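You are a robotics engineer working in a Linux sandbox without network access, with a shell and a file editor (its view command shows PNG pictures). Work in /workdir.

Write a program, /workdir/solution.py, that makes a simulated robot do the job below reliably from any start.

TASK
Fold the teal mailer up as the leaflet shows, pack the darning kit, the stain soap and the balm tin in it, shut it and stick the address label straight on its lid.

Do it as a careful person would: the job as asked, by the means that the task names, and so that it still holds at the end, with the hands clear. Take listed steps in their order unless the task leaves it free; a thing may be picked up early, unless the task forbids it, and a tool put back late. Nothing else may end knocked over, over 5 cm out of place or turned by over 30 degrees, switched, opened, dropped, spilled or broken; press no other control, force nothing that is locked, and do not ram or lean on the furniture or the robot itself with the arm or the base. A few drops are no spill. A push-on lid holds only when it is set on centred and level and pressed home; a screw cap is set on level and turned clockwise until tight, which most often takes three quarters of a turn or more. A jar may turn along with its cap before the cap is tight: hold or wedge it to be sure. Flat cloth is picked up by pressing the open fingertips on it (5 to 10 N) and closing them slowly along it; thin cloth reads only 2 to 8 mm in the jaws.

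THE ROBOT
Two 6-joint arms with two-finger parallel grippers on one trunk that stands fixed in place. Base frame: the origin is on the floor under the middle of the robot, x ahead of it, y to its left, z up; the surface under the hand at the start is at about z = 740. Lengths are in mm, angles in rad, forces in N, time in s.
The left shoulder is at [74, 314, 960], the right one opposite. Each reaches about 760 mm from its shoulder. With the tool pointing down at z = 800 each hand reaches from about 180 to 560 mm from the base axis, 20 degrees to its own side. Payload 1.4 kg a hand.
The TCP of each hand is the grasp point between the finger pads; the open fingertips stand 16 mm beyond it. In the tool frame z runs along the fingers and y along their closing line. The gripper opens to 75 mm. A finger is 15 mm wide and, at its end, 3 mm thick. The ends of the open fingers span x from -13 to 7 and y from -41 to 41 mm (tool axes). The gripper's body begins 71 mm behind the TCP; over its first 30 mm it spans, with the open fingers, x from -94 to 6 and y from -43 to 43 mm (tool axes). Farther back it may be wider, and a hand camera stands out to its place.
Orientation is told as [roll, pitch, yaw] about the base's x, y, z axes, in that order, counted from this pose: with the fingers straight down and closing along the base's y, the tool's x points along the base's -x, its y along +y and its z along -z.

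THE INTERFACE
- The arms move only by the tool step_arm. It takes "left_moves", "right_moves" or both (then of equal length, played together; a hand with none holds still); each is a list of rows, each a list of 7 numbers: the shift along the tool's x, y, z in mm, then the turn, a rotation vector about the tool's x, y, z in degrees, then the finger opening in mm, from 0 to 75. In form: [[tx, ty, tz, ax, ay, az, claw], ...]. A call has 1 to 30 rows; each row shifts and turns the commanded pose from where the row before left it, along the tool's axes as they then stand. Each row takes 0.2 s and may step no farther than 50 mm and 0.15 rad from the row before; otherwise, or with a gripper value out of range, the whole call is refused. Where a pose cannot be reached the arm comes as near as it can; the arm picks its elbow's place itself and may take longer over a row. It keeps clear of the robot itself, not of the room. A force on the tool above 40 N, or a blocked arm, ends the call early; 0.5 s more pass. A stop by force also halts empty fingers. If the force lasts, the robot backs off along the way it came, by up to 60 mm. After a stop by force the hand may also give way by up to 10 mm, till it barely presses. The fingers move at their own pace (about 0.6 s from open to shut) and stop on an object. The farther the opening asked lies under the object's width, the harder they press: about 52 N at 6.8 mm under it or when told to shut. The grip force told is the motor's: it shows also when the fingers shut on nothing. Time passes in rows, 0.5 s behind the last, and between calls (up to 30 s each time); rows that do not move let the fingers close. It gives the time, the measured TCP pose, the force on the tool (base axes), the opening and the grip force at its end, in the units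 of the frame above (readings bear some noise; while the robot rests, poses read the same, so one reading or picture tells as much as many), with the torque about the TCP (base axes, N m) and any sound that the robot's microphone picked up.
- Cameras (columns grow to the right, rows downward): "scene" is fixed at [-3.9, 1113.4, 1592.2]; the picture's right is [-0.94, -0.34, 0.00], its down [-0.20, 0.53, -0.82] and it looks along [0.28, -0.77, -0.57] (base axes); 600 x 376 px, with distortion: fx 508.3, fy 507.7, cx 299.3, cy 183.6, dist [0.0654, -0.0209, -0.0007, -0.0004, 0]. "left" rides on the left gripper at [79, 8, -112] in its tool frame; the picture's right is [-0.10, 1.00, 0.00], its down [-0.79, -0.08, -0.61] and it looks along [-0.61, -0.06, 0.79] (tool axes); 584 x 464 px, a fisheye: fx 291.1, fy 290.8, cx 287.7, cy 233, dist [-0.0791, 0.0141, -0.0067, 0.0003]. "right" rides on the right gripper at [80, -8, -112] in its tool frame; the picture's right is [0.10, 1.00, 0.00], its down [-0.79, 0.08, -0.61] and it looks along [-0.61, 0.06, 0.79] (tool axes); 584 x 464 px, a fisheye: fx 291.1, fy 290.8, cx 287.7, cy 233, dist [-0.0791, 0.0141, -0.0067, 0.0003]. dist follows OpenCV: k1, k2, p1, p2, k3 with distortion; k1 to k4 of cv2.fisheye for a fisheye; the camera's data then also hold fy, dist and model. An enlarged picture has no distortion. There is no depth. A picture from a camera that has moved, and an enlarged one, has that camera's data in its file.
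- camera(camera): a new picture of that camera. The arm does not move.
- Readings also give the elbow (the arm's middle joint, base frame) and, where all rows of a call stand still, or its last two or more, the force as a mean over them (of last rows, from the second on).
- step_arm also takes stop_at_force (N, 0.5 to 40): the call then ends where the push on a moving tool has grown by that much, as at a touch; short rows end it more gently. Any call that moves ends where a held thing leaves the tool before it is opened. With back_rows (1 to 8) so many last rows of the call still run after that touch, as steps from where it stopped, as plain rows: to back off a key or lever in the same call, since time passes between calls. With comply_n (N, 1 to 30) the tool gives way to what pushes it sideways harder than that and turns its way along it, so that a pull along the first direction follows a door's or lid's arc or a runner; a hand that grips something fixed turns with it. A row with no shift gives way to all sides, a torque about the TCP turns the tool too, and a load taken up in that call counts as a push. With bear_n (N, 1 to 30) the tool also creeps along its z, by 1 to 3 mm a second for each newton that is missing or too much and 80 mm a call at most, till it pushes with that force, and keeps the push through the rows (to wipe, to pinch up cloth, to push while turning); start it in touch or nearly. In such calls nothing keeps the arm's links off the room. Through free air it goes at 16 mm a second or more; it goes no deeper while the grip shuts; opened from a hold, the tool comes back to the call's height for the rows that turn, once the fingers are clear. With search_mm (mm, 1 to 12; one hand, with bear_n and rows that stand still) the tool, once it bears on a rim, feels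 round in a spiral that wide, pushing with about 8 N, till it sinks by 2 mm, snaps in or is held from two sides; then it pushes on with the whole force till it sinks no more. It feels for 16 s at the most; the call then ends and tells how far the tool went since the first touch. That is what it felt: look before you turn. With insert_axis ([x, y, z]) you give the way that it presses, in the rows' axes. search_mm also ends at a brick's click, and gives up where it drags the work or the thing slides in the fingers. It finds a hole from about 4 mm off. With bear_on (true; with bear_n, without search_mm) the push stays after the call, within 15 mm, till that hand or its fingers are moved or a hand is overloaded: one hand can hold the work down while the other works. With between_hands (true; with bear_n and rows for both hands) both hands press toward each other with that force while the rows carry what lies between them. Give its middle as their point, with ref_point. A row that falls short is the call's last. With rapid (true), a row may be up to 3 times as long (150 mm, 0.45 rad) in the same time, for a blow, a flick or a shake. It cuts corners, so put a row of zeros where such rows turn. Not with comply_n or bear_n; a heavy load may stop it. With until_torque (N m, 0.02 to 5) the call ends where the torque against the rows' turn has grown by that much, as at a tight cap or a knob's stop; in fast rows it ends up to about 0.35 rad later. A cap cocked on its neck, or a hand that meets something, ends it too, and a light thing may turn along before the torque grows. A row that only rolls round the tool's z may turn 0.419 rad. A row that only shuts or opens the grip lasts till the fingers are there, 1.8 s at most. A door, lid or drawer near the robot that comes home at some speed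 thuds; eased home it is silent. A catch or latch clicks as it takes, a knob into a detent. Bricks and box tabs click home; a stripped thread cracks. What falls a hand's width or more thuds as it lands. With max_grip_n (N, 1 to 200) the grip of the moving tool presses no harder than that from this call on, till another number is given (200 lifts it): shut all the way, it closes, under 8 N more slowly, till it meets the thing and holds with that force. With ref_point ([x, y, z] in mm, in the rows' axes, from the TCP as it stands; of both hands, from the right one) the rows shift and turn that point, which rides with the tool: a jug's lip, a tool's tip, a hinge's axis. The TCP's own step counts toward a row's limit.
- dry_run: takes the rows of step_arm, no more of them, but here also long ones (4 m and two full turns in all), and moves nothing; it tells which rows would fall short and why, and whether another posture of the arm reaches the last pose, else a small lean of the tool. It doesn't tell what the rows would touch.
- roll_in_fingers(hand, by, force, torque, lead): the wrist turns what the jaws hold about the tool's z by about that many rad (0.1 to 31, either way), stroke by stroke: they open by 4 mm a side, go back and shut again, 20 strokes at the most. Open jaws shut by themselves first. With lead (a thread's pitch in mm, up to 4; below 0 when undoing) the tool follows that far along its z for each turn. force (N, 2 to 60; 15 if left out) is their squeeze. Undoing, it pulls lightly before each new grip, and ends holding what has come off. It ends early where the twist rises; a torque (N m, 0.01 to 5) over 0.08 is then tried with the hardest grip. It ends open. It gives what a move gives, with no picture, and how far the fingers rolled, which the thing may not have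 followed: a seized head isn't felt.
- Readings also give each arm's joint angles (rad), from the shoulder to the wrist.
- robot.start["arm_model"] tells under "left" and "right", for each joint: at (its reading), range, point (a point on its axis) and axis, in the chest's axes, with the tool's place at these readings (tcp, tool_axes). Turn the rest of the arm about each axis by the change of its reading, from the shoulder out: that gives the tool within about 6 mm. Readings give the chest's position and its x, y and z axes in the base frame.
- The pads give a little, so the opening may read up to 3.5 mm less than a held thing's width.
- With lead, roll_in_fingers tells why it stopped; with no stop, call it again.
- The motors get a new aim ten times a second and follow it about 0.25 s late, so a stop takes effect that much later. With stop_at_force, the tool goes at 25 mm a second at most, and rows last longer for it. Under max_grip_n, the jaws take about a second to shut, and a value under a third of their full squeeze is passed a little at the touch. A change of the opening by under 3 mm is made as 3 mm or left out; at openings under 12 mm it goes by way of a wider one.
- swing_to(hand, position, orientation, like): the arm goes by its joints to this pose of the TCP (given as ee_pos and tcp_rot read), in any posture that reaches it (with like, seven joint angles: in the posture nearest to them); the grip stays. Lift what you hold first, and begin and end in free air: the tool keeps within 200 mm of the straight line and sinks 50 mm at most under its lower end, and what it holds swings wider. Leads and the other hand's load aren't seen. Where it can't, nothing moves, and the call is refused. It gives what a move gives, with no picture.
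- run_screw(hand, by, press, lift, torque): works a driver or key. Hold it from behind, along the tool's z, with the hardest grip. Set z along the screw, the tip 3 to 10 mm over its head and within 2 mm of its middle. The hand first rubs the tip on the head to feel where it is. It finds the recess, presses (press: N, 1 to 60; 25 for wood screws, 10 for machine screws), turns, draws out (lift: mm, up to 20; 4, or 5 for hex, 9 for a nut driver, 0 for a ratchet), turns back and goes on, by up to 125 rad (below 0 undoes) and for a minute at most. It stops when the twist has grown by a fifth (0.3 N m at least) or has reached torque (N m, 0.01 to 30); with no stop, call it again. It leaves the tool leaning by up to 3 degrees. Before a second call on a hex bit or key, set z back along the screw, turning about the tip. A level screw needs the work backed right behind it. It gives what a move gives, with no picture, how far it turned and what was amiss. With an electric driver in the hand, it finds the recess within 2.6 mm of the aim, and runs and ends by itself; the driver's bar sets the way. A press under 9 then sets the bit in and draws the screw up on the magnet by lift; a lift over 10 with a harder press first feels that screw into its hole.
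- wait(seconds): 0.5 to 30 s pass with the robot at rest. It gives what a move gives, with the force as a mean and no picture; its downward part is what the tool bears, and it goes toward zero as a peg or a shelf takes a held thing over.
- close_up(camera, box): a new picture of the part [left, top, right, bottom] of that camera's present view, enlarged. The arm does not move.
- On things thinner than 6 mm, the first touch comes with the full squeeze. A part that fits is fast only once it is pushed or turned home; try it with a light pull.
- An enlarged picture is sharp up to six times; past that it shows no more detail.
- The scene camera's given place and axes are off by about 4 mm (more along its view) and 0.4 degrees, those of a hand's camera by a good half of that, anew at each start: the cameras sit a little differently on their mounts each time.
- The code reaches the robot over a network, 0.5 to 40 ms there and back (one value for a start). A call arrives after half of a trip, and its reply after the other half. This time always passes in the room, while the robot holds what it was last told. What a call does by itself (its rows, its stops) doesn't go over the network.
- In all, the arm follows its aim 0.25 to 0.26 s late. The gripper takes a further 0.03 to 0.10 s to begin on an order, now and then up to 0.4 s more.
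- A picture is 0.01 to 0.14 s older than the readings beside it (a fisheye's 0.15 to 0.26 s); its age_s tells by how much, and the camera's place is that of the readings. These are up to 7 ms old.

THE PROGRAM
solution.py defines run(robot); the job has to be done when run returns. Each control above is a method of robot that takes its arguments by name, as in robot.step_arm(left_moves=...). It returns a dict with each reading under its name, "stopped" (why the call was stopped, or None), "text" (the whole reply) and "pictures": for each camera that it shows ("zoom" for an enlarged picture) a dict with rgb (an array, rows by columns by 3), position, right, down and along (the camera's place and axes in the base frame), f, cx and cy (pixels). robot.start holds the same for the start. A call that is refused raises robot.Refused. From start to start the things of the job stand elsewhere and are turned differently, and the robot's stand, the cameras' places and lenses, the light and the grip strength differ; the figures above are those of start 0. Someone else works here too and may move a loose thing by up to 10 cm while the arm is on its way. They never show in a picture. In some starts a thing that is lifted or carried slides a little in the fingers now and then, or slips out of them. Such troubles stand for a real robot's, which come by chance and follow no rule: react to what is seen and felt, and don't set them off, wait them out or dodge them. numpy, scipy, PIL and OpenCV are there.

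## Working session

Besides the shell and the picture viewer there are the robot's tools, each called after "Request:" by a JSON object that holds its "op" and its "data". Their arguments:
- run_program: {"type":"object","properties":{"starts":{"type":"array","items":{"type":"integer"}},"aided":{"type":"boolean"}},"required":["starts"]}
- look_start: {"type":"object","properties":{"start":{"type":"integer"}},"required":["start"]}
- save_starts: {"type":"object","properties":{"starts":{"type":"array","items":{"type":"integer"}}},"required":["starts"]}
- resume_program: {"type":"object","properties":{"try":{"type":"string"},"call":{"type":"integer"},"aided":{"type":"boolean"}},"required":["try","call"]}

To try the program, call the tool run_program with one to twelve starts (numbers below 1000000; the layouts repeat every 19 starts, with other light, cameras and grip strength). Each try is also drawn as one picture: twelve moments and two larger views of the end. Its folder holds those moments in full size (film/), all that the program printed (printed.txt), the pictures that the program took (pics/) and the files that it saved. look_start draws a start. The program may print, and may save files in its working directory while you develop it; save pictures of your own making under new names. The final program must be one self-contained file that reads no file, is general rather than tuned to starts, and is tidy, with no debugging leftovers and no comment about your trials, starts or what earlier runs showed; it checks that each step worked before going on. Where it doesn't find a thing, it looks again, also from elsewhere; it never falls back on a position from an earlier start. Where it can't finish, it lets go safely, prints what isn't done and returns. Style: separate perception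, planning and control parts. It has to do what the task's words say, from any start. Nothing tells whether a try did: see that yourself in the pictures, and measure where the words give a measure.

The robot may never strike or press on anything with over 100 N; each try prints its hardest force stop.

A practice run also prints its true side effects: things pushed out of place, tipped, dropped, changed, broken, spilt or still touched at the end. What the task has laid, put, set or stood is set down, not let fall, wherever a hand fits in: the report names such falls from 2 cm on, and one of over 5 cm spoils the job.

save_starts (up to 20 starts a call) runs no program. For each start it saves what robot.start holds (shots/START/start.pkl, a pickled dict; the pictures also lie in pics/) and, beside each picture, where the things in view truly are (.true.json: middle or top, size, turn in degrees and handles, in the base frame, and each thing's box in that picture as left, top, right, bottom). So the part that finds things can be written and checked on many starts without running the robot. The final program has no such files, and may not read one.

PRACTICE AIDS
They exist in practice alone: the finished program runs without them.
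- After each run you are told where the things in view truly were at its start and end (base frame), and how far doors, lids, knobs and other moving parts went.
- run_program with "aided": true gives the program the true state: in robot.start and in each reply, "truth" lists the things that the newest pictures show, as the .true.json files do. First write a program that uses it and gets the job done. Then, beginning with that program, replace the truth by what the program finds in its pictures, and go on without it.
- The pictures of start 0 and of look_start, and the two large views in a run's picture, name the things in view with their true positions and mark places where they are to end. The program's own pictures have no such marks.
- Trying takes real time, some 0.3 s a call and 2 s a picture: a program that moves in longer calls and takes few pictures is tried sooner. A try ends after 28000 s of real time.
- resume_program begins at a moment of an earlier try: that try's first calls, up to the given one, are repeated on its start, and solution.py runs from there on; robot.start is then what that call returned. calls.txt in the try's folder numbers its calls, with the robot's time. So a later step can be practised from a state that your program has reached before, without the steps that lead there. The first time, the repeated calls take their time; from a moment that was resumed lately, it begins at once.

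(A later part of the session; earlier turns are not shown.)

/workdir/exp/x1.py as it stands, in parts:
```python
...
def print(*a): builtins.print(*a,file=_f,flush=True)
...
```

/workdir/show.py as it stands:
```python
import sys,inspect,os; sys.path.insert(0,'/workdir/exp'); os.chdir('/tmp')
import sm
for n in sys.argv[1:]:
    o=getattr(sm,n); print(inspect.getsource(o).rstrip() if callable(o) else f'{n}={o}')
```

```bash
cd /workdir && python3 show.py tuckgrip l_tuck wingtwist corner cway sand m_twist m_corner o_release knee p_close lgrip q_pick q_place; cat exp/clear.py; cat fake.py last.sh
```

```text
def tuckgrip(h,phi,t,lam,Y=50,w=10,cam=1,yaw=0):
    """left-side pose; the tuck lies between the fingers, the tips at its crease; lam = forward lean of the hand"""
    c=apply(panel_pose('tuck',{'back':90,'lid':phi,'tuck':t}),(257,Y,1.5))
    return mirror(h,tipat(np.eye(4),c,rot(EY,-lam)@rot(EX,-yaw)@tool_axes((0,0,-1),(0,cam,0))))
def l_tuck(x,h,hold=8):
    M=x.M(); x.fold(**{k.replace(' ','_'):v for k,v in BOX.items()})
    def g(p,t,lam,w=10,out=0): return Way(M@tuckgrip(h,p,t,lam,30,w,1,30)@pose((0,0,-out)),w)
    to(x,**{h:shifted(g(0,0,10,40,70).T,M[:3,:3]@vec(-30,side(h)*40,0))})
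    x.go(h,[g(0,0,10,40,70),g(0,0,10,40),g(0,0,8,14)],rest=1); x.say('tuck in',h,M); x.fold()
    for P in ([g(-3,20,28)],[g(-6,50,54)],[g(-10,75,75),g(-12,95,93)]):
        x.go(h,P,rest=2); x.say('tuck',h,M)
    look(x,(0,0,120),220)
    x.go(h,[g(-5,70,68),g(0,50,52,30),g(0,50,52,30,85)],rest=2); x.say('tuck free',h,M); mark(x,'tuck broken')
    def a(t,w,lam=10,r=42,off=3): return Way(M@tucktip(h,t,w,lam,r,off,30,33),w)
    x.fold(tuck=50,**{k.replace(' ','_'):v for k,v in BOX.items()})
    x.go(h,[a(48,40,48,95,25),a(45,50,38,55,20)],rest=1); x.fold()
    for P in ([a(55,60,30),a(90,65)],[a(115,62),a(140,42)],[a(160,22,5),a(178,0,0)]):
        x.go(h,P,rest=2,speed=70); x.say('tuck over',h,M)
    look(x,(0,0,120),220); x.take(x.robot.wait(seconds=hold))
    x.go(h,[a(140,42),a(110,62),a(85,65,15),a(85,65,25,42,35)],rest=3); look(x,(0,0,120),220); mark(x,'tuck done')
def wingtwist(h,w,lead=0,pitch=15,r=55,d=10,phi=0):
    T=panel_pose('left wing',{'back':90,'lid':phi,'left wing':w})
    R=T[:3,:3]@rot(EX,lead)@tool_axes((-sind(pitch),-cosd(pitch),0),(-1,0,0))
    return mirror(h,tipat(np.eye(4),apply(T,(132.5+r,92+d,1.5)),R))
def corner(h,phi,w,op,pitch=35,yaw=0,lag=0,r=85,rho=42,off=3):
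    """one finger on the wing's outer face, the other behind the lid; camera away from the hinge"""
    L=panel_pose('lid',{'back':90,'lid':phi}); p=apply(panel_pose('left wing',{'back':90,'lid':phi,'left wing':w}),(132.5+r,92+rho,1.5-off))
    R=rot(EY,lag)@L[:3,:3]@rot(EX,yaw)@tool_axes((-sind(pitch),-cosd(pitch),0),(1,0,0))
    return mirror(h,tipat(np.eye(4),p,R,(0,np.sign(R[:,1]@L[:3,2])*op/2,16)))
def cway(M,h,phi,w,op,f=0,down=0,off=3,out=0,rho=42):
    s=np.clip(phi/55,0,1); T=M@corner(h,phi,w,op,24+21*s,0-10*s,3,84,rho,off)@pose((0,0,-out))
    n=mirror(h,panel_pose('left wing',{'back':90,'lid':phi,'left wing':w}))[:3,2]
    return Way(T,op,M[:3,:3]@vec(0,n[1]*f,-down))
def sand(M,h,phi,down=3,op=0,out=0): return cway(M,h,phi,178,op,0,down,rho=34,out=out)
def m_twist(x,h,M,hold=4):
    def g(w,l=0,op=10,out=0): return Way(M@wingtwist(h,w,l,np.interp(w,[0,70],[30,17]),66)@pose((0,0,-out)),op)
    to(x,**{h:g(0,out=80).T}); x.go(h,[g(0,0,45,80),g(0,0,45)],rest=1); f=x.folds; x.fold()
    x.go(h,[g(0,0),g(20,6),g(55,6),g(90,7)],rest=2); x.say('twist',h,M)
    x.take(x.robot.wait(seconds=hold))
    x.go(h,[g(50),g(48,0,30),g(48,0,30,80)],rest=2); x.folds={**f,h+' wing':48}; look(x,(0,0,120),220); mark(x,'twisted')
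def m_corner(x,h,M):
    o=other(h); base=x[o].push
    to(x,**{h:cway(M,h,3,45,50,off=15,out=45).T}); x.go(h,[cway(M,h,3,45,50,off=15,out=45),cway(M,h,3,48,50,off=10)],rest=1); x.fold()
    W=[cway(M,h,*p,rho=40) for p in ((3,65,58,1.5),(3,90,60,3),(3,110,56,4),(3,130,42,4))]
    x.move(**{h:W,o:[Way(push=base-w.push*(1,1,0)*.7) for w in W]},rest=2,speed=60); x.say('corner',h,M); x.say('holder',o,M)
    x.move(**{h:[cway(M,h,3,155,22,2,rho=36),cway(M,h,3,178,0,rho=34)],o:[Way(),Way(push=base)]},rest=3,speed=60); x.say('sandwich',h,M)
def o_release(x,h,M,phi=3):
    x.go(h,[cway(M,h,phi,*p,rho=r) for *p,r in ((155,24,0,36),(130,46,0,40),(100,62,0,40),(80,62,0,40))]+[cway(M,h,phi,80,62,out=60)],rest=2,speed=70)
def knee(M,h,phi,t,w,lam,f=0,down=0,s=40,off=3,Y=25,yaw=22,up=0):
    T=panel_pose('tuck',{'back':90,'lid':phi,'tuck':t}); R=rot(EY,-lam)@rot(EX,-yaw)@tool_axes((0,0,-1),(0,1,0))
    P=mirror(h,tipat(np.eye(4),apply(T,(255+s,Y,1.5-off))+vec(0,0,up),R,(0,-np.sign(R[0,1])*w/2,16)))
    return Way(M@P,w,M[:3,:3]@(T[:3,2]*f+vec(0,0,-down)))
def p_close(x):
    h,o='left','right'; M=x.M(); x.go(h,shifted(x[h].aim,(-30,20,30)))
    def s(phi,n,down):
        w=sand(M,o,phi,down); w.push=w.push+M[:3,:3]@vec(-cosd(phi),0,-sind(phi))*n; return w
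    x.go(o,[s(3,0,7)]+[s(p,2,7) for p in (15,30,46)],rest=2,turn=20); look(x,(0,0,80),220); x.say('low',o,M); M2=x.M()
    p=44; x.fold(lid=p,tuck=42,left_wing=103,right_wing=172,**FB)
    def k(*a,**kw): return knee(M2,h,*a,**kw)
    to(x,left=k(p,42,70,0,up=50).T); x.go(h,[k(p,42,70,0,up=40),k(p,42,70,0,up=8)],rest=1); x.fold(); base=x[o].push
    for P in ([k(p,55,70,0,2),k(p,75,72,3,3.5)],[k(p,95,66,6,5),k(p,110,58,10,5.5)]):
        x.move(left=P,right=[Way(push=base-w.push*(.8,.8,.8)) for w in P],rest=2,speed=50); x.say('tuck',h,M2); x.say('    ',o,M2)
    x.move(left=k(p,114,42,12,0,6),right=Way(push=(0,0,-2)),rest=3,speed=50); x.say('knee',h,M2); print(x.reply['left_grasp_force']); look(x,(0,0,80),220); mark(x,'knee')
    o_release(x,o,x.M(),p); look(x,(0,0,80),220); mark(x,'released'); x.say('    ',h,M2)
    for q in (56,63,70):
        x.go(h,k(q,114,42,q-33,0,8),rest=2,speed=40); look(x,(0,0,60),200); x.say('lower',h,M2)
    mark(x,'in')
    def l(phi,w,f,off=3,r=85,lam=30):
        T=panel_pose('lid',{'back':90,'lid':phi}); R=rot(EY,-lam)@rot(EX,-22)@tool_axes((0,0,-1),(0,1,0))
        return Way(tipat(M2,apply(T,(132.5+r,25,1.5-off)),R,(0,np.sign(R[0,1])*w/2,16)),w,(0,0,-f))
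    x.go(h,[l(70,65,3),l(70,65,0,30)],rest=2); look(x,(0,0,60),200); x.say('open',h,M2); print(sounds(x))
    x.go(h,[l(70,65,0,60,lam=10),l(70,0,0,30,lam=10),l(70,0,2,lam=10)])
    for q,f in ((80,4),(90,8),(90,16)):
        x.go(h,l(q,0,f,lam=10),rest=2,speed=50); print(sounds(x)); look(x,(0,0,60),200); x.say('press',h,M2)
    x.go(h,[l(90,0,0,lam=10),l(90,0,0,70,lam=10),shifted(l(90,0,0,70,lam=10).T,(0,150,30))],rest=3); x.take(x.robot.wait(seconds=10)); look(x,(0,0,60),200); mark(x,'shut')
def lgrip(E,p,psi,cam,d=12,w=0,z=0,out=0,low=0):
    """E: frame at the label's held end, x along the label; tips d into it"""
    R=rot(EY,p)@rot(EZ,psi)@tool_axes((1,0,0),(0,cam,0))
    T=tipat(E,(d,0,z),R); return Way(T@pose((0,low*np.sign(T[2,1]),-out)),w)
def q_pick(x,E,p=50,psi=-15,cam=-1):
    h='right'
    def g(**k): return lgrip(E,p,psi,cam,**k)
    x.go(h,Way(opening=24)); to(x,right=g(z=70,out=40).T); x.go(h,[g(w=24,d=-15,z=0),g(w=24,z=0)],rest=3,speed=60); x.say('in',h,E); x.pic(h)
    x.go(h,g(z=1),rest=5); x.say('pinch',h,E); x.pic(h); print(lab(x))
    for d,z in ((14,15),(20,40),(10,90)):
        x.go(h,g(d=d,z=z),rest=3,speed=50); x.say('lift',h,E); x.pic(h); print(lab(x))
    mark(x,'picked')
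def q_place(x,p=30,psi=-15,cam=-1):
    h='right'; M=pose((400,30,740),rot(EZ,-3)); E=M@pose((-43,0,69))
    def g(**k): return lgrip(E,p,psi,cam,**k)
    x.go(h,g(z=90,d=25),rest=3); x.pic(h); zoom(x,E[:3,3]+(30,0,50)); print(lab(x))
    for z in (50,40,25,12,5):
        x.go(h,g(z=z,d=90-np.sqrt(78**2-min(z,45)**2)),rest=3,speed=40); x.say('down',h,E); x.pic(h); print(lab(x))
    mark(x,'laid'); R=rot(EY,0)@rot(EX,-35)@tool_axes((0,0,-1),(0,1,0))
    def f(X,z,F=0): return Way(tipat(E,(X,0,z),R),0,(0,0,-F))
    x.go('left',[f(70,50),f(70,2),f(70,0,4)],rest=2); x.say('press','left',E); zoom(x,E[:3,3]+(30,0,0))
    x.go(h,g(z=7,w=10),rest=3); x.pic(h); x.go(h,g(z=7,w=10,d=-25),rest=3,speed=40); x.say('out',h,E); x.pic(h); print(lab(x))
    x.go(h,[g(z=30,w=10,d=-25),shifted(g(z=50,w=10,d=-10).T,(0,-170,0))],rest=3); x.pic(h); print(lab(x))
    x.go('left',[f(5,0,4),f(5,0),f(5,60),shifted(f(5,60).T,(0,150,0))],rest=2,speed=60); x.pic(h); zoom(x,E[:3,3]+(30,0,0)); print(lab(x)); mark(x,'stuck')
from mailer import *
import cv2
def hand_balls(w):
    B=[]
    for s in (1,-1):
        for z,x0,t in ((-15,-30,9),(-28,-46,13),(-42,-66,17),(-58,-90,22)):
            for x in np.linspace(7-t/2,x0+t/2,max(2,int((7-x0)/t)+1)): B.append((x,s*(w/2+t/2)*(1 if w<40 else (w/2+t*.35)/(w/2+t/2)),z,t/2))
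    B+=[(x,y,-86,16) for x in (-80,-56,-32,-9) for y in (-28,0,28)]
    B+=[(-44,0,z,31) for z in (-115,-140,-166)]+[(-44,0,-100,33)]
    B+=[(79,0,-112,19),(25,0,-100,6),(50,0,-106,6)]
    return np.array(B,float)
HS=1
def balls(arm,q=None,w=None):
    q=arm.joints_for(arm.aim,arm.q)[0] if q is None else q
    T,P,A=arm.chain.frames(q); H=hand_balls(arm.opening if w is None else w); Tt=arm.true_at(q); D=Tt@inv(T)
    W=apply(T,(-44,0,-166)); a=A[4]*np.sign(A[4]@np.cross(A[3],P[3]-W))*HS
    L=[(*(W+a*s),31) for s in (38,68)]+[(*(W+(P[3]-W)*s),34) for s in (.5,1)]+[(*(P[3]+(P[2]-P[3])*s),36) for s in np.linspace(0,1,8)]+[(*(P[2]+(P[1]-P[2])*s),40) for s in np.linspace(0,.8,5)]
    L=np.array(L)
    return np.r_[np.c_[apply(Tt,H[:,:3]),H[:,3]],np.c_[apply(D,L[:,:3]),L[:,3]]]
def part(i):
    n=len(hand_balls(0)); return 'finger' if i<n-19 else 'body' if i<n-7 else 'motor' if i<n-3 else 'cam' if i<n else 'wrist' if i<n+5 else 'arm'
def between(a,b):
    d=np.linalg.norm(a[:,None,:3]-b[None,:,:3],axis=2)-a[:,None,3]-b[None,:,3]; i,j=np.unravel_index(d.argmin(),d.shape); return d[i,j],part(i)+'-'+part(j)
def to_box(b,T,half):
    p=np.abs(apply(inv(T),b[:,:3]))-half; d=np.linalg.norm(np.maximum(p,0),axis=1)+np.minimum(p.max(1),0)-b[:,3]; return d.min(),part(d.argmin())
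def _planes(n):
    O=cv2.convexHull(PANELS[n][3][:,:2].astype(np.float32))[:,0].astype(float); D=np.roll(O,-1,0)-O
    N=np.c_[D[:,1],-D[:,0]]; N/=np.linalg.norm(N,axis=1)[:,None]; c=(N*O).sum(1)
    if (N@O.mean(0)-c).max()>0: N,c=-N,-c
    return N,c
PLANES={n:_planes(n) for n in PANELS}
def to_panel(b,M,folds,name,T=None):
    p=apply(inv(M@panel_pose(name,folds) if T is None else T),b[:,:3]); N,c=PLANES[name]
    e=np.maximum((p[:,:2]@N.T-c).max(1),0)
    d=np.hypot(e,p[:,2]-1.5)-1.5-b[:,3]; return d.min(),part(d.argmin())
def report(x,M=None,folds=None,lim=12,q=None):
    B={h:balls(x[h],None if q is None else q.get(h)) for h in SIDE}; o=[]
    d,p=between(B['left'],B['right'])
    if d<25: o.append('arms %s %.0f'%(p,d))
    for h,b in B.items():
        d,p=to_box(b[:-5],pose((50,0,889)),vec(100,420,30))
        if d<lim: o.append('%s %s beam %.0f'%(h,p,d))
        for t in x.truth or []:
            if t['name']=='label feeder':
                d,p=to_box(b,pose(t['centre'],rot(EZ,t['yaw'])),vec(60,60,40))
                if d<lim: o.append('%s %s feeder %.0f'%(h,p,d))
        d=b[:,2]-b[:,3]-740
        if d.min()<3: o.append('%s %s table %.0f'%(h,part(d.argmin()),d.min()))
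        for n in PANELS if folds is not None else ():
            d,p=to_panel(b,M,folds,n)
            if d<(lim if p!='finger' else 2): o.append('%s %s/%s %.0f'%(h,p,n,d))
    return o

class Ideal:
    def __init__(s,ch): s.chain=ch; s.opening=0
    def true_at(s,q): return s.chain.fk(q)
def quality(ch,T,w=0):
    """joint margin (rad), beam clearance, table clearance"""
    q=ch.solve(T)
    if q is None: return -9,0,0
    b=balls(Ideal(ch),q,w); return ch.margin(q),to_box(b[:-5],pose((50,0,889)),vec(100,420,30))[0],(b[:,2]-b[:,3]-740).min()

from functools import lru_cache
_hb=hand_balls
hand_balls=lru_cache(None)(lambda w:_hb(w))
_CH={}
def chain(h):
    if not _CH:
        from off import CH; _CH.update(CH)
    return _CH[h]
@lru_cache(None)
def _panels(f): return {n:panel_pose(n,dict(f)) for n in PANELS}
def score(M,folds,hands,touch=(),why=False,boxes=()):
    """hands: {h:(T,opening)}; smallest of all clearances (mm), joint margin counted 60 mm/rad"""
    B={}; o=[]
    for h,(T,w) in hands.items():
        q=chain(h).solve(T)
        if q is None: return (-200,h+' far') if why else -200
        m=np.minimum(q-chain(h).range[:,0],chain(h).range[:,1]-q)
        o.append((60*m.min(),'%s j%d'%(h,m.argmin()+1))); b=B[h]=balls(Ideal(chain(h)),q,w)
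        o.append((60*(q[2]-.45),h+' stretched'))
        o.append((to_box(b[:-5],pose((50,0,889)),vec(100,420,30))[0]-10,h+' beam'))
        nf=len(hand_balls(w))-19; bb=b.copy(); bb[:nf,3]-=8
        o.append(((bb[:,2]-bb[:,3]-740).min()+4,h+' table'))
        for T,half in boxes: o.append((to_box(b,T,half)[0],h+' box'))
        for n,P in _panels(tuple(sorted(folds.items()))).items() if folds is not None else ():
            d,p=to_panel(b[nf:] if (h,n) in touch or n in touch or n=='base' else bb,M,folds,n,M@P); o.append((d,'%s/%s'%(h,n)))
    if len(B)==2: d,p=between(B['left'],B['right']); o.append((d-20,'arms '+p))
    return min(o) if why else min(o)[0]
def design(f,lo,hi,n=600,seed=0,x0=None):
    """f(x) -> list of score() arguments"""
    r=np.random.default_rng(seed); lo,hi=np.array(lo,float),np.array(hi,float)
    def val(x,floor=-1e9):
        S=[]
        for a in f(x):
            S.append(score(*a))
            if S[-1]<floor: return S[-1]
        return min(S)+.02*np.mean(S)
    best=(-1e9,None) if x0 is None else (val(np.array(x0,float)),np.array(x0,float))
    for i in range(n):
        x=r.uniform(lo,hi) if i<n/3 and (x0 is None or i%2) else np.clip(best[1]+r.normal(size=len(lo))*(hi-lo)*.2*(1-i/n)*(r.random(len(lo))<.6),lo,hi)
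        v=val(x,best[0]-2)
        if v>best[0]: best=v,x
    print(np.round(best[1],2).tolist(),[(round(d),t) for d,t in (score(*a,why=True) if len(a)==4 else score(*a[:4],True,*a[5:]) for a in f(best[1]))])
    return best[1]
def lean(ax,ay,cam):
    """fingers lean ax towards +X and ay towards +Y (degrees); camera at heading cam"""
    return tool_axes((np.tan(np.radians(ax)),np.tan(np.radians(ay)),-1),(np.cos(np.radians(cam)),np.sin(np.radians(cam)),0))
def tipat(M,p,R,point=(0,0,16)): return M@pose(p,R)@pose(-np.array(point,float))
"""offline kinematic check of solution.py (no physics)"""
import sys,pickle,json,runpy,os,numpy as np
sys.path.insert(0,'/workdir/src')
from geom import *
class Fake:
    def __init__(s,n):
        s.start=pickle.load(open(f'/workdir/shots/{n}/start.pkl','rb')); st=s.start
        st['truth']=json.load(open(f'/workdir/shots/{n}/pics/000_scene.true.json'))['things']
        s.ch={h:Chain(st['arm_model'][h],np.array(st['chest position'])) for h in('left','right')}
        s.r=dict(st); s.T={h:pose(st[h+'_ee_pos'],from_rpy(st[h+'_tcp_rot'])) for h in s.ch}; s.q={h:np.array(st[h+'_joint angles'])[Chain.USED] for h in s.ch}; s.n=0; s.t=0
    def step_arm(s,left_moves=None,right_moves=None,**k):
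        s.n+=1; s.t+=.5+.2*len(left_moves or right_moves)
        for h,rows in(('left',left_moves),('right',right_moves)):
            for r in rows or []:
                assert np.linalg.norm(r[:3])<=50 and np.linalg.norm(r[3:6])<=8.59,r
                s.T[h]=s.T[h]@pose(r[:3],exp_rot(np.radians(r[3:6]))); s.q[h]=s.ch[h].ik(s.T[h],s.q[h])[0]; s.r[h+'_gripper_width']=r[6]
            s.r[h+'_ee_pos']=s.T[h][:3,3]; s.r[h+'_tcp_rot']=to_rpy(s.T[h][:3,:3]); s.r[h+'_joint angles']=np.insert(s.q[h],2,0)
        s.r['time_s']=s.t
        return dict(s.r)
    def wait(s,**k): return dict(s.r)
    def camera(s,camera,**k): s.n+=1; return {'pictures':{camera:s.start['pictures'][camera]}}
    close_up=camera
os.makedirs('/tmp/fake',exist_ok=True); os.chdir('/tmp/fake')
f=Fake(int(sys.argv[1]) if len(sys.argv)>1 else 9)
try: runpy.run_path('/workdir/solution.py')['run'](f); print('ok',f.n,'calls',round(f.t),'s')
except Exception as e:
    import traceback; tb=[t for t in traceback.extract_tb(e.__traceback__) if 'arms.py' not in t.filename][1:]
    print('FAIL',repr(e),[(os.path.basename(t.filename),t.lineno) for t in tb])
#!/bin/bash
# last.sh [cols width] : log (with call numbers at == marks) and tiled pictures of the newest run
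cd /workdir; d=$(ls -dt runs/*/ | head -1); echo $d
python3 - $d <<'P'
import sys,re
d=sys.argv[1]; C={}
for l in open(d+'calls.txt'):
    w=l.split()
    try: C[float(w[1])]=w[0]
    except Exception: pass
for l in open(d+'log.txt'):
    m=re.search(r' t=([\d.]+)',l)
    if m and l.startswith('=='): l=l.replace(m.group(0),m.group(0)+' call '+str(C.get(float(m.group(1)))))
    print(l.rstrip()[:230])
P
rm -f v/b.png; python3 tile.py v/b.png ${1:-3} ${2:-500} $(ls $d/pics/*.png | grep -v /000_)
```

```bash
cd /workdir && cat fit0.py fit2.py exp/mkcal.py exp/x0.py tile.py lay.py; python3 -c "
import pickle,json
st=pickle.load(open('shots/4/start.pkl','rb'))
print(st.keys()); print({k:(v if k!='rgb' else v.shape) for k,v in st['pictures']['scene'].items()}); print({k:(v if k!='rgb' else v.shape) for k,v in st['pictures']['left'].items()})
for t in json.load(open('shots/4/pics/000_scene.true.json'))['things']: print(t)
"
```

```text
import sys,pickle; sys.path.insert(0,'src'); sys.path.insert(0,'exp')
from camera import *
from off import CH
np.set_printoptions(precision=2,suppress=True,linewidth=200)
# straight segments of the half outline, card on the left hand side irrelevant: (p0,p1,outward normal)
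SEG=[((-131,14),(-131,96),(-1,0)),((-129,104),(-127,130),(-1,0)),((-125,136),(-114.5,156),(-1,1)),((-110,159),(-73,159),(0,1)),
((-60,182),(-58,240),(-1,0)),((-16,243),(16,243),(0,1)),((60,182),(58,240),(1,0)),((110,159),(73,159),(0,1)),((125,136),(114.5,156),(1,1)),((129,112),(127.3,130),(1,0)),
((190,150),(225,150),(0,1)),((229.5,146),(246.5,96),(1,.3)),((260,87),(294,87),(0,1)),((316,64),(316,1),(1,0))]
def points(off=None):
    P=[];N=[];I=[]
    for k,(a,b,n) in enumerate(SEG):
        a=np.array(a,float);b=np.array(b,float);t=unit(b-a);m=vec(-t[1],t[0]);m*=np.sign(m@n)
        c=max(3,int(np.linalg.norm(b-a)/4))
        for s in np.linspace(0,1,c):
            p=a+s*(b-a)
            if off is not None: p=p+m*(off[k,0]*(1-s)+off[k,1]*s)
            for sg in (1,-1): P.append((p[0],sg*p[1],0));N.append((m[0],sg*m[1],0));I.append((k,s))
    return np.array(P),np.array(N),np.array(I)
def tealness(rgb):
    f=rgb.astype(np.float32); return (0.5*(f[...,1]+f[...,2])-f[...,0])
def edges(v,F,cam,P,N,rng):
    facing=((cam[:3,3]-P)*N).sum(1)>0
    Q=P+np.outer(np.where(facing,0.5,3.0),EZ)
    uv=v.project(Q,cam); t=v.project(Q+np.cross(EZ,N),cam)-uv; n=np.stack([-t[:,1],t[:,0]],1); n/=np.linalg.norm(n,axis=1)[:,None]
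    n*=np.sign(((v.project(Q+N,cam)-uv)*n).sum(1))[:,None]
    s=np.arange(-rng-3,rng+3.01,0.5); S=uv[:,None]+n[:,None]*s[None,:,None]
    f=sample(F,S); L=sample(v.rgb[...,0].astype(np.float32),S)
    g=L[:,2:]-L[:,:-2]; g=g[:,5:-5]
    ins=f[:,:-12]; out=f[:,12:]
    g=np.where((ins>20)&(out<12)&(L[:,12:]>L[:,:-12]+40),g,0)
    i=g.argmax(1); r=np.arange(len(P)); ok=(g[r,i]>8)&(i>0)&(i<g.shape[1]-1)&v.inside(uv,6)
    i=np.clip(i,1,g.shape[1]-2); a,b,c=g[r,i-1],g[r,i],g[r,i+1]
    d=s[6:-6][i]+0.5*0.5*(a-c)/np.minimum(a-2*b+c,-1e-3)
    return Q,uv+n*d[:,None],n,ok
def fit(v,cam,P,N):
    F=tealness(v.rgb)
    for rng in (40,30,20,12,6,4,3,3):
        Q,m,n,ok=edges(v,F,cam,P,N,rng)
        for it in range(4):
            def res(c): return ((v.project(Q[ok],c)-m[ok])*n[ok]).sum(1)
            def upd(x): return cam@pose(x[:3],exp_rot(x[3:]/200))
            r0=res(cam); J=np.stack([(res(upd(np.eye(6)[k]*.01))-r0)/.01 for k in range(6)],1)
            w=1/(1+(r0/max(.5,rng/6))**2)
            x=-np.linalg.solve((J.T*w)@J+np.diag([1,1,1,.2,.2,.2])*(rng/10)**2*.5,(J.T*w)@r0); cam=upd(x)
    return cam,res(cam),ok,Q,m,n
if __name__=='__main__':
    off=np.zeros((len(SEG),2))
    D={}
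    for name,c,yaw in (('007_start9',(436,37),-14),('007_start6',(407,39),-19)):
        D[name]=(pickle.load(open(f'runs/{name}/log.pkl','rb')),pose((*c,740),rot(EZ,yaw)))
    for rep in range(4):
        P,N,I=points(off); acc=[[] for _ in SEG]; out={}
        for name,(L,M) in D.items():
            out[name]=[]
            for e in L:
                v=View(e['pic']); cam,r,ok,Q,m,n=fit(v,inv(M)@v.pose,P,N)
                good=ok.sum()>120 and np.median(np.abs(r))<0.8
                if good:
                    sc=((v.project(Q+N,cam)-v.project(Q,cam))*n).sum(1)[ok]
                    for (k,s),rr,ss in zip(I[ok],r,sc):
                        if abs(rr)<2.5: acc[int(k)].append((s,-rr/ss,ss))
                out[name].append(dict(h=e['cam'],read=e['read'],cam_read=v.pose,cam=M@cam,n=ok.sum(),res=np.median(np.abs(r)),good=good))
        for k,a in enumerate(acc):
            a=np.array(a); off[k]+=np.linalg.lstsq(np.c_[1-a[:,0],a[:,0]]*a[:,2:],a[:,1]*a[:,2],rcond=None)[0]
        print([ (sum(o['good'] for o in O),round(np.median([o['res'] for o in O]),3)) for O in out.values()])
    for (a,b,n),o in zip(SEG,off): print(a,b,o)
    pickle.dump((out,off),open('exp/cal.pkl','wb'))
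    for o in out['007_start9'][::3]:
        h=o['h']; T=pose(o['read'][h+'_ee_pos'],from_rpy(o['read'][h+'_tcp_rot'])); Tt=o['cam']@inv(o['cam_read'])@T; E=inv(T)@Tt
        print(h,o['n'],round(o['res'],2),'world dp',Tt[:3,3]-T[:3,3],'tool dp',E[:3,3],'tool rot',np.degrees(rotvec(E[:3,:3])))
import sys,pickle; sys.path.insert(0,'src'); sys.path.insert(0,'exp')
from geom import *
from scipy.optimize import least_squares
np.set_printoptions(precision=2,suppress=True,linewidth=220)
out,_=pickle.load(open('exp/cal.pkl','rb'))
def grav(ch,q):
    T,P,A=ch.frames(q)
    ms=[(1.2,(P[1]+P[2])/2,1),(1.0,(P[2]+P[3])/2,2),(.45,(P[3]+P[4])/2,3),(.4,P[5],4),(.7,apply(T,(-40,0,-100)),5)]
    return np.array([sum(A[j]@np.cross(c-P[j],(0,0,-9.81*m)) for m,c,k in ms if k>=j) for j in range(6)])/1000
for name,O in out.items():
  st=pickle.load(open(f'shots/{name.split("start")[1]}/start.pkl','rb'))
  for h in ('left','right'):
    ch=Chain(st['arm_model'][h],np.array(st['chest position']))
    D=[o for o in O if o['h']==h and o['good']]
    Ts=[pose(o['read'][h+'_ee_pos'],from_rpy(o['read'][h+'_tcp_rot'])) for o in D]
    qr=[np.array(o['read'][h+'_joint angles'])[Chain.USED] for o in D]
    qs=[ch.ik(T,q)[0] for T,q in zip(Ts,qr)]
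    print(name,h,len(D))
    mount=inv(Ts[0])@D[0]['cam_read']
    G=[grav(ch,q) for q in qs]
    dirs=np.sign(np.diff(np.array([qs[0]]+qs),axis=0))
    def model(x,i,mode):
        dq=np.radians(x[:6]).copy()
        if 'g' in mode: dq[1:4]+=np.radians(x[12:15])*G[i][1:4]
        if 'd' in mode: dq+=np.radians(x[21:27])*dirs[i]
        T=ch.fk(qs[i]+dq)@pose(x[6:9],exp_rot(np.radians(x[9:12])))
        if 'T' in mode: T=shifted(T,x[15:18])
        if 'R' in mode: T=pose(ch.point[0])@pose(R=exp_rot(np.radians(x[18:21])))@pose(-ch.point[0])@T
        return T
    for mode in ('T','TR','gT','gTR','gTd'):
        def res(x,full=True):
            r=[]
            for i,o in enumerate(D):
                Tt=o['cam']@inv(mount); Tm=model(x,i,mode)
                r+=[np.r_[Tt[:3,3]-Tm[:3,3],np.degrees(rotvec(Tt[:3,:3]@Tm[:3,:3].T))*3]]
            return np.r_[np.ravel(r),x[9:12]*1,x*.03] if full else np.array(r)
        s=least_squares(res,np.zeros(28)); r=res(s.x,False)
        print('  %4s'%mode,'rms',np.sqrt((r**2).mean(0))/[1,1,1,3,3,3],'off',s.x[:6],'cam',s.x[6:12],s.x[12:15] if 'g' in mode else '',s.x[15:18],s.x[18:21] if 'R' in mode else '',s.x[21:27] if 'd' in mode else '')
import sys,pickle; sys.path.insert(0,'src')
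from arms import *
from scipy.optimize import least_squares
np.set_printoptions(precision=2,suppress=True,linewidth=220)
out,_=pickle.load(open('exp/cal.pkl','rb')); C={}
for name,O in out.items():
  n=int(name.split("start")[1]); st=pickle.load(open(f'shots/{n}/start.pkl','rb')); C[n]={}
  for h in HANDS:
    a=Arm(h,st); D=[]
    for o in O:
        if o['h']==h and o['good']: a.update(o['read']); D.append((a.q,a.sag(a.q),inv(a.read)@o['cam_read'],o['cam']))
    def res(x,full=True):
        r=[]
        for q,s,m,c in D:
            T=a.true_at(q,x,s)@m@pose(x[12:15],exp_rot(np.radians(x[15:18]))); P=apply(c,(0,0,250))
            r.append(np.r_[P-apply(T,(0,0,250)),np.degrees(rotvec(c[:3,:3]@T[:3,:3].T))*4])
        return np.r_[np.ravel(r),x/np.r_[1,1,1,5,2,2,15,15,15,.5,.5,.5,3,3,8,.3,.3,.3]] if full else np.array(r)
    s=least_squares(res,np.zeros(18)); print(n,h,np.sqrt((res(s.x,False)**2).mean(0)),s.x); C[n][h]=s.x
pickle.dump(C,open('exp/calib.pkl','wb'))
# experiment helper: simple driver
import sys,pickle,numpy as np
sys.path.insert(0,'/workdir/src')
from geom import *
np.set_printoptions(precision=1,suppress=True,linewidth=200)
class Rig:
    def __init__(s,robot):
        s.r=robot; s.log=[]; s.last=robot.start
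        import os
        st=robot.start if 'arm_model' in robot.start else pickle.load(open('/workdir/shots/9/start.pkl','rb'))
        s.ch={h:Chain(st['arm_model'][h],np.array(st['chest position'])) for h in ('left','right')}
        s.cmd={h:s.meas(h) for h in s.ch}; s.g={h:s.last[h+'_gripper_width'] for h in s.ch}
    def meas(s,h): return pose(s.last[h+'_ee_pos'],from_rpy(s.last[h+'_tcp_rot']))
    def q(s,h): return np.array(s.last[h+'_joint angles'])[Chain.USED]
    def move(s,h,Ts,g=None,step=30,dstep=7,**kw):
        if not isinstance(Ts,list): Ts=[Ts]
        if g is not None: s.g[h]=g
        path=[s.cmd[h]]
        for T in Ts:
            d,a=gap(path[-1],T); n=max(1,int(np.ceil(max(d/step,a/dstep)))); A=path[-1]
            path+=[blend(A,T,(i+1)/n) for i in range(n)]
        for k in range(0,len(path)-1,30):
            P=path[k:k+31]
            rows=[]
            for A,B in zip(P,P[1:]):
                D=inv(A)@B; rows.append([*map(float,D[:3,3]),*map(float,np.degrees(rotvec(D[:3,:3]))),float(s.g[h])])
            s.last=s.r.step_arm(**{h+'_moves':rows},**kw)
            s.cmd[h]=P[-1]
            d,a=gap(s.meas(h),P[-1])
            if s.last['stopped'] or 'short' in s.last['text']:
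                print('STOP',s.last['stopped'],[l for l in s.last['text'].split('\n') if 'short' in l]); s.cmd[h]=s.meas(h); break
        return s.last
    def pic(s,cam,box=None,tag=''):
        r=s.r.close_up(camera=cam,box=[int(b) for b in box]) if box is not None else s.r.camera(camera=cam)
        p=list(r['pictures'].values())[0]
        s.log.append(dict(tag=tag,cam=cam,pic=p,truth=r.get('truth'),read={k:v for k,v in s.last.items() if k not in('pictures','truth')}))
        return p,r.get('truth')
    def save(s): pickle.dump(s.log,open('log.pkl','wb'))
def jmove(R,h,q1,g=None):
    q0=R.ch[h].ik(R.cmd[h],R.q(h))[0]; n=int(np.abs(q1-q0).max()/0.07)+1
    return R.move(h,[R.ch[h].fk(q0+(q1-q0)*(i+1)/n) for i in range(n)],g=g,step=45,dstep=8.4)
import sys,cv2,numpy as np,os
def tile(files,out,cols=3,w=600,label=True):
    ims=[]
    for f in files:
        im=cv2.imread(f) if isinstance(f,str) else f
        if im is None: continue
        s=w/im.shape[1]; im=cv2.resize(im,None,fx=s,fy=s,interpolation=cv2.INTER_AREA if s<1 else cv2.INTER_CUBIC)
        if label and isinstance(f,str): cv2.putText(im,os.path.basename(f)[:-4],(4,16),0,0.55,(0,0,255),2)
        ims.append(im)
    rows=[]
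    for j in range(0,len(ims),cols):
        sub=ims[j:j+cols]; h=max(i.shape[0] for i in sub)
        row=np.zeros((h,w*cols,3),np.uint8)
        for k,i in enumerate(sub): row[:i.shape[0],k*w:k*w+min(w,i.shape[1])]=i[:,:w]
        rows.append(row)
    cv2.imwrite(out,np.vstack(rows))
if __name__=='__main__':
    tile(sys.argv[4:],sys.argv[1],int(sys.argv[2]),int(sys.argv[3]))
import json,glob,numpy as np,sys,cv2
sys.path.insert(0,'src')
from geom import *
H=[(-131,0),(-129,100),(-127,133),(-113,159),(-66,159),(-64,103),(-64,171),(-58,243),(58,243),(64,171),(64,103),(66,159),(113,159),(127,133),(130,96),(150,125),(186,150),(228,150),(248,92),(296,87),(316,67),(316,0)]
OUT=np.array([(a,b,0) for a,b in H]+[(a,-b,0) for a,b in H[::-1]],float)
def layout(n):
    T={}
    for f in glob.glob(f'shots/{n}/pics/*.true.json'):
        for t in json.load(open(f))['things']: T[t['name']]=t
    return T
if __name__=='__main__':
  tiles=[]
  for n in range(19):
    T=layout(n); m=T['teal mailer']; M=pose((*m['centre'][:2],740),rot(EZ,m['yaw']+90))
    im=np.full((225,310,3),255,np.uint8); px=lambda P:np.int32(np.c_[155-P[:,1]/4,215-P[:,0]/4])
    cv2.fillPoly(im,[px(apply(M,OUT))],(150,150,0))
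    def rect(c,yaw,a,b,col,off=(0,0)):
        P=np.array([(a,b,0),(-a,b,0),(-a,-b,0),(a,-b,0)])/2+(*off,0); cv2.fillPoly(im,[px(apply(pose(c,rot(EZ,yaw)),P))],col)
    for k,a,b,col in(('darning kit',75,48,(180,100,255)),('stain soap',70,40,(0,200,220)),('balm tin',48,48,(0,60,120))):
        rect(T[k]['centre'],T[k]['yaw'],a,b,col)
    if 'address label' in T:
        l=T['address label']; rect(l['centre'],l['yaw'],120,118,(60,60,60),(0,38)); rect(l['centre'],l['yaw'],60,90,(200,200,200))
    for y in(300,-300): cv2.circle(im,tuple(px(np.array([[60,y,0]]))[0].tolist()),8,(0,0,0),-1)
    cv2.rectangle(im,(0,0),(309,224),(0,0,0)); cv2.putText(im,str(n),(4,16),0,.5,(0,0,255),2); tiles.append(im)
  tiles.append(tiles[0]*0)
  cv2.imwrite('v/a.png',np.vstack([np.hstack(tiles[i:i+5]) for i in range(0,20,5)]))
dict_keys(['stopped', 'text', 'time_s', 'left_ee_pos', 'left_tcp_rot', 'left_wrist_force', 'left_moment', 'left_gripper_width', 'left_grasp_force', 'left_joint angles', 'left_elbow', 'right_ee_pos', 'right_tcp_rot', 'right_wrist_force', 'right_moment', 'right_gripper_width', 'right_grasp_force', 'right_joint angles', 'right_elbow', 'chest position', 'chest axes', 'pictures', 'arm_model'])
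{'position': array([ 342.3, 1107.9, 1694.3]), 'right': array([-0.9999, -0.014 ,  0.    ]), 'down': array([-0.009 ,  0.6393, -0.7689]), 'along': array([ 0.0108, -0.7688, -0.6393]), 'f': 507.3, 'cx': 299.3, 'cy': 183.6, 'fy': 506.7, 'dist': array([ 0.0654, -0.0209, -0.0007, -0.0004,  0.    ]), 'model': 'radial', 'age_s': 0.029, 'rgb': (376, 600, 3)}
{'position': array([ 246.3,  306.8, 1113.6]), 'right': array([0.0995, 0.995 , 0.0087]), 'down': array([ 0.7863, -0.0841,  0.6121]), 'along': array([ 0.6097, -0.0541, -0.7908]), 'f': 291.1, 'cx': 287.7, 'cy': 233.0, 'fy': 290.8, 'dist': array([-0.0791,  0.0141, -0.0067,  0.0003]), 'model': 'fisheye', 'age_s': 0.186, 'rgb': (464, 584, 3)}
{'name': 'teal mailer', 'centre': [416.0, 38.0, 741.0], 'size': [206.0, 128.0, 3.0], 'yaw': -67.0, 'tilt': 0, 'foot_top_z': [740.0, 743.0], 'box': [248, 174, 316, 230]}
{'name': 'darning kit', 'centre': [591.0, 381.0, 748.0], 'size': [75.0, 48.0, 17.0], 'yaw': -79.0, 'tilt': 0, 'foot_top_z': [740.0, 757.0], 'box': [186, 281, 209, 314]}
{'name': 'teal mailer inside', 'top': [420.0, 40.0, 743.0], 'size': [162.0, 101.0], 'yaw': -67.0}
{'name': 'stain soap', 'centre': [446.0, 438.0, 748.0], 'size': [70.0, 40.0, 17.0], 'yaw': -119.0, 'tilt': 0, 'foot_top_z': [740.0, 757.0], 'box': [243, 301, 275, 336]}
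{'name': 'balm tin', 'centre': [291.0, 355.0, 748.0], 'size': [50.0, 50.0, 17.0], 'yaw': 161.0, 'tilt': 0, 'foot_top_z': [740.0, 757.0], 'box': [317, 278, 339, 300]}
{'name': 'address label', 'centre': [555.0, -268.0, 815.0], 'size': [60.0, 90.0, 0.0], 'yaw': -75.0, 'tilt': 0, 'foot_top_z': [814.0, 816.0], 'box': [226, 113, 244, 126]}
{'name': 'teal mailer front wall', 'centre': [326.0, 0.0, 741.0], 'moves': 'turns', 'axis': [-0.39, 0.92, 0.0], 'pivot': [357.0, 14.0, 741.0], 'now': 0.0, 'shut_open': [90.0, 0.0], 'box': [290, 173, 338, 217]}
{'name': 'teal mailer left front ear', 'centre': [277.0, 119.0, 741.0], 'handles': [[271.0, 142.0, 741.0]], 'moves': 'turns', 'axis': [0.92, 0.39, 0.0], 'pivot': [286.0, 92.0, 741.0], 'now': -0.0, 'shut_open': [90.0, 0.0], 'box': [316, 210, 343, 231]}
{'name': 'teal mailer right front ear', 'centre': [377.0, -118.0, 741.0], 'handles': [[390.0, -138.0, 741.0]], 'moves': 'turns', 'axis': [-0.92, -0.39, 0.0], 'pivot': [364.0, -92.0, 741.0], 'now': -0.0, 'shut_open': [90.0, 0.0]}
{'name': 'teal mailer left inner wall', 'centre': [333.0, 233.0, 741.0], 'handles': [[323.0, 257.0, 741.0]], 'moves': 'turns', 'axis': [0.92, 0.39, 0.0], 'pivot': [346.0, 202.0, 741.0], 'now': 0.0, 'shut_open': [90.0, 0.0], 'box': [283, 237, 336, 268]}
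{'name': 'teal mailer left wall top', 'centre': [348.0, 199.0, 741.0], 'moves': 'turns', 'axis': [0.92, 0.39, 0.0], 'pivot': [349.0, 196.0, 741.0], 'now': 0.0, 'shut_open': [90.0, 0.0], 'box': [282, 235, 326, 250]}
{'name': 'teal mailer left outer wall', 'centre': [362.0, 165.0, 741.0], 'moves': 'turns', 'axis': [0.92, 0.39, 0.0], 'pivot': [376.0, 134.0, 741.0], 'now': 0.0, 'shut_open': [90.0, 0.0], 'box': [272, 218, 327, 249]}
{'name': 'teal mailer right outer wall', 'centre': [469.0, -88.0, 741.0], 'moves': 'turns', 'axis': [-0.92, -0.39, 0.0], 'pivot': [456.0, -57.0, 741.0], 'now': 0.0, 'shut_open': [90.0, 0.0], 'box': [241, 164, 289, 184]}
{'name': 'teal mailer left back ear', 'centre': [455.0, 195.0, 741.0], 'handles': [[442.0, 214.0, 741.0]], 'moves': 'turns', 'axis': [0.92, 0.39, 0.0], 'pivot': [468.0, 169.0, 741.0], 'now': 0.0, 'shut_open': [90.0, 0.0], 'box': [248, 230, 277, 251]}
{'name': 'teal mailer right wall top', 'centre': [484.0, -123.0, 741.0], 'moves': 'turns', 'axis': [-0.92, -0.39, 0.0], 'pivot': [483.0, -119.0, 741.0], 'now': 0.0, 'shut_open': [90.0, 0.0], 'box': [241, 162, 268, 171]}
{'name': 'teal mailer back wall', 'centre': [506.0, 77.0, 741.0], 'moves': 'turns', 'axis': [0.39, -0.92, 0.0], 'pivot': [475.0, 63.0, 741.0], 'now': -0.0, 'shut_open': [90.0, 0.0], 'box': [226, 184, 272, 237]}
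```

```bash
cd /workdir && python3 tile.py v/a.png 3 600 $(for n in 0 2 4 7 8 11 13 16 17; do echo shots/$n/pics/000_scene.png; done)
```

```text
(no output)
```

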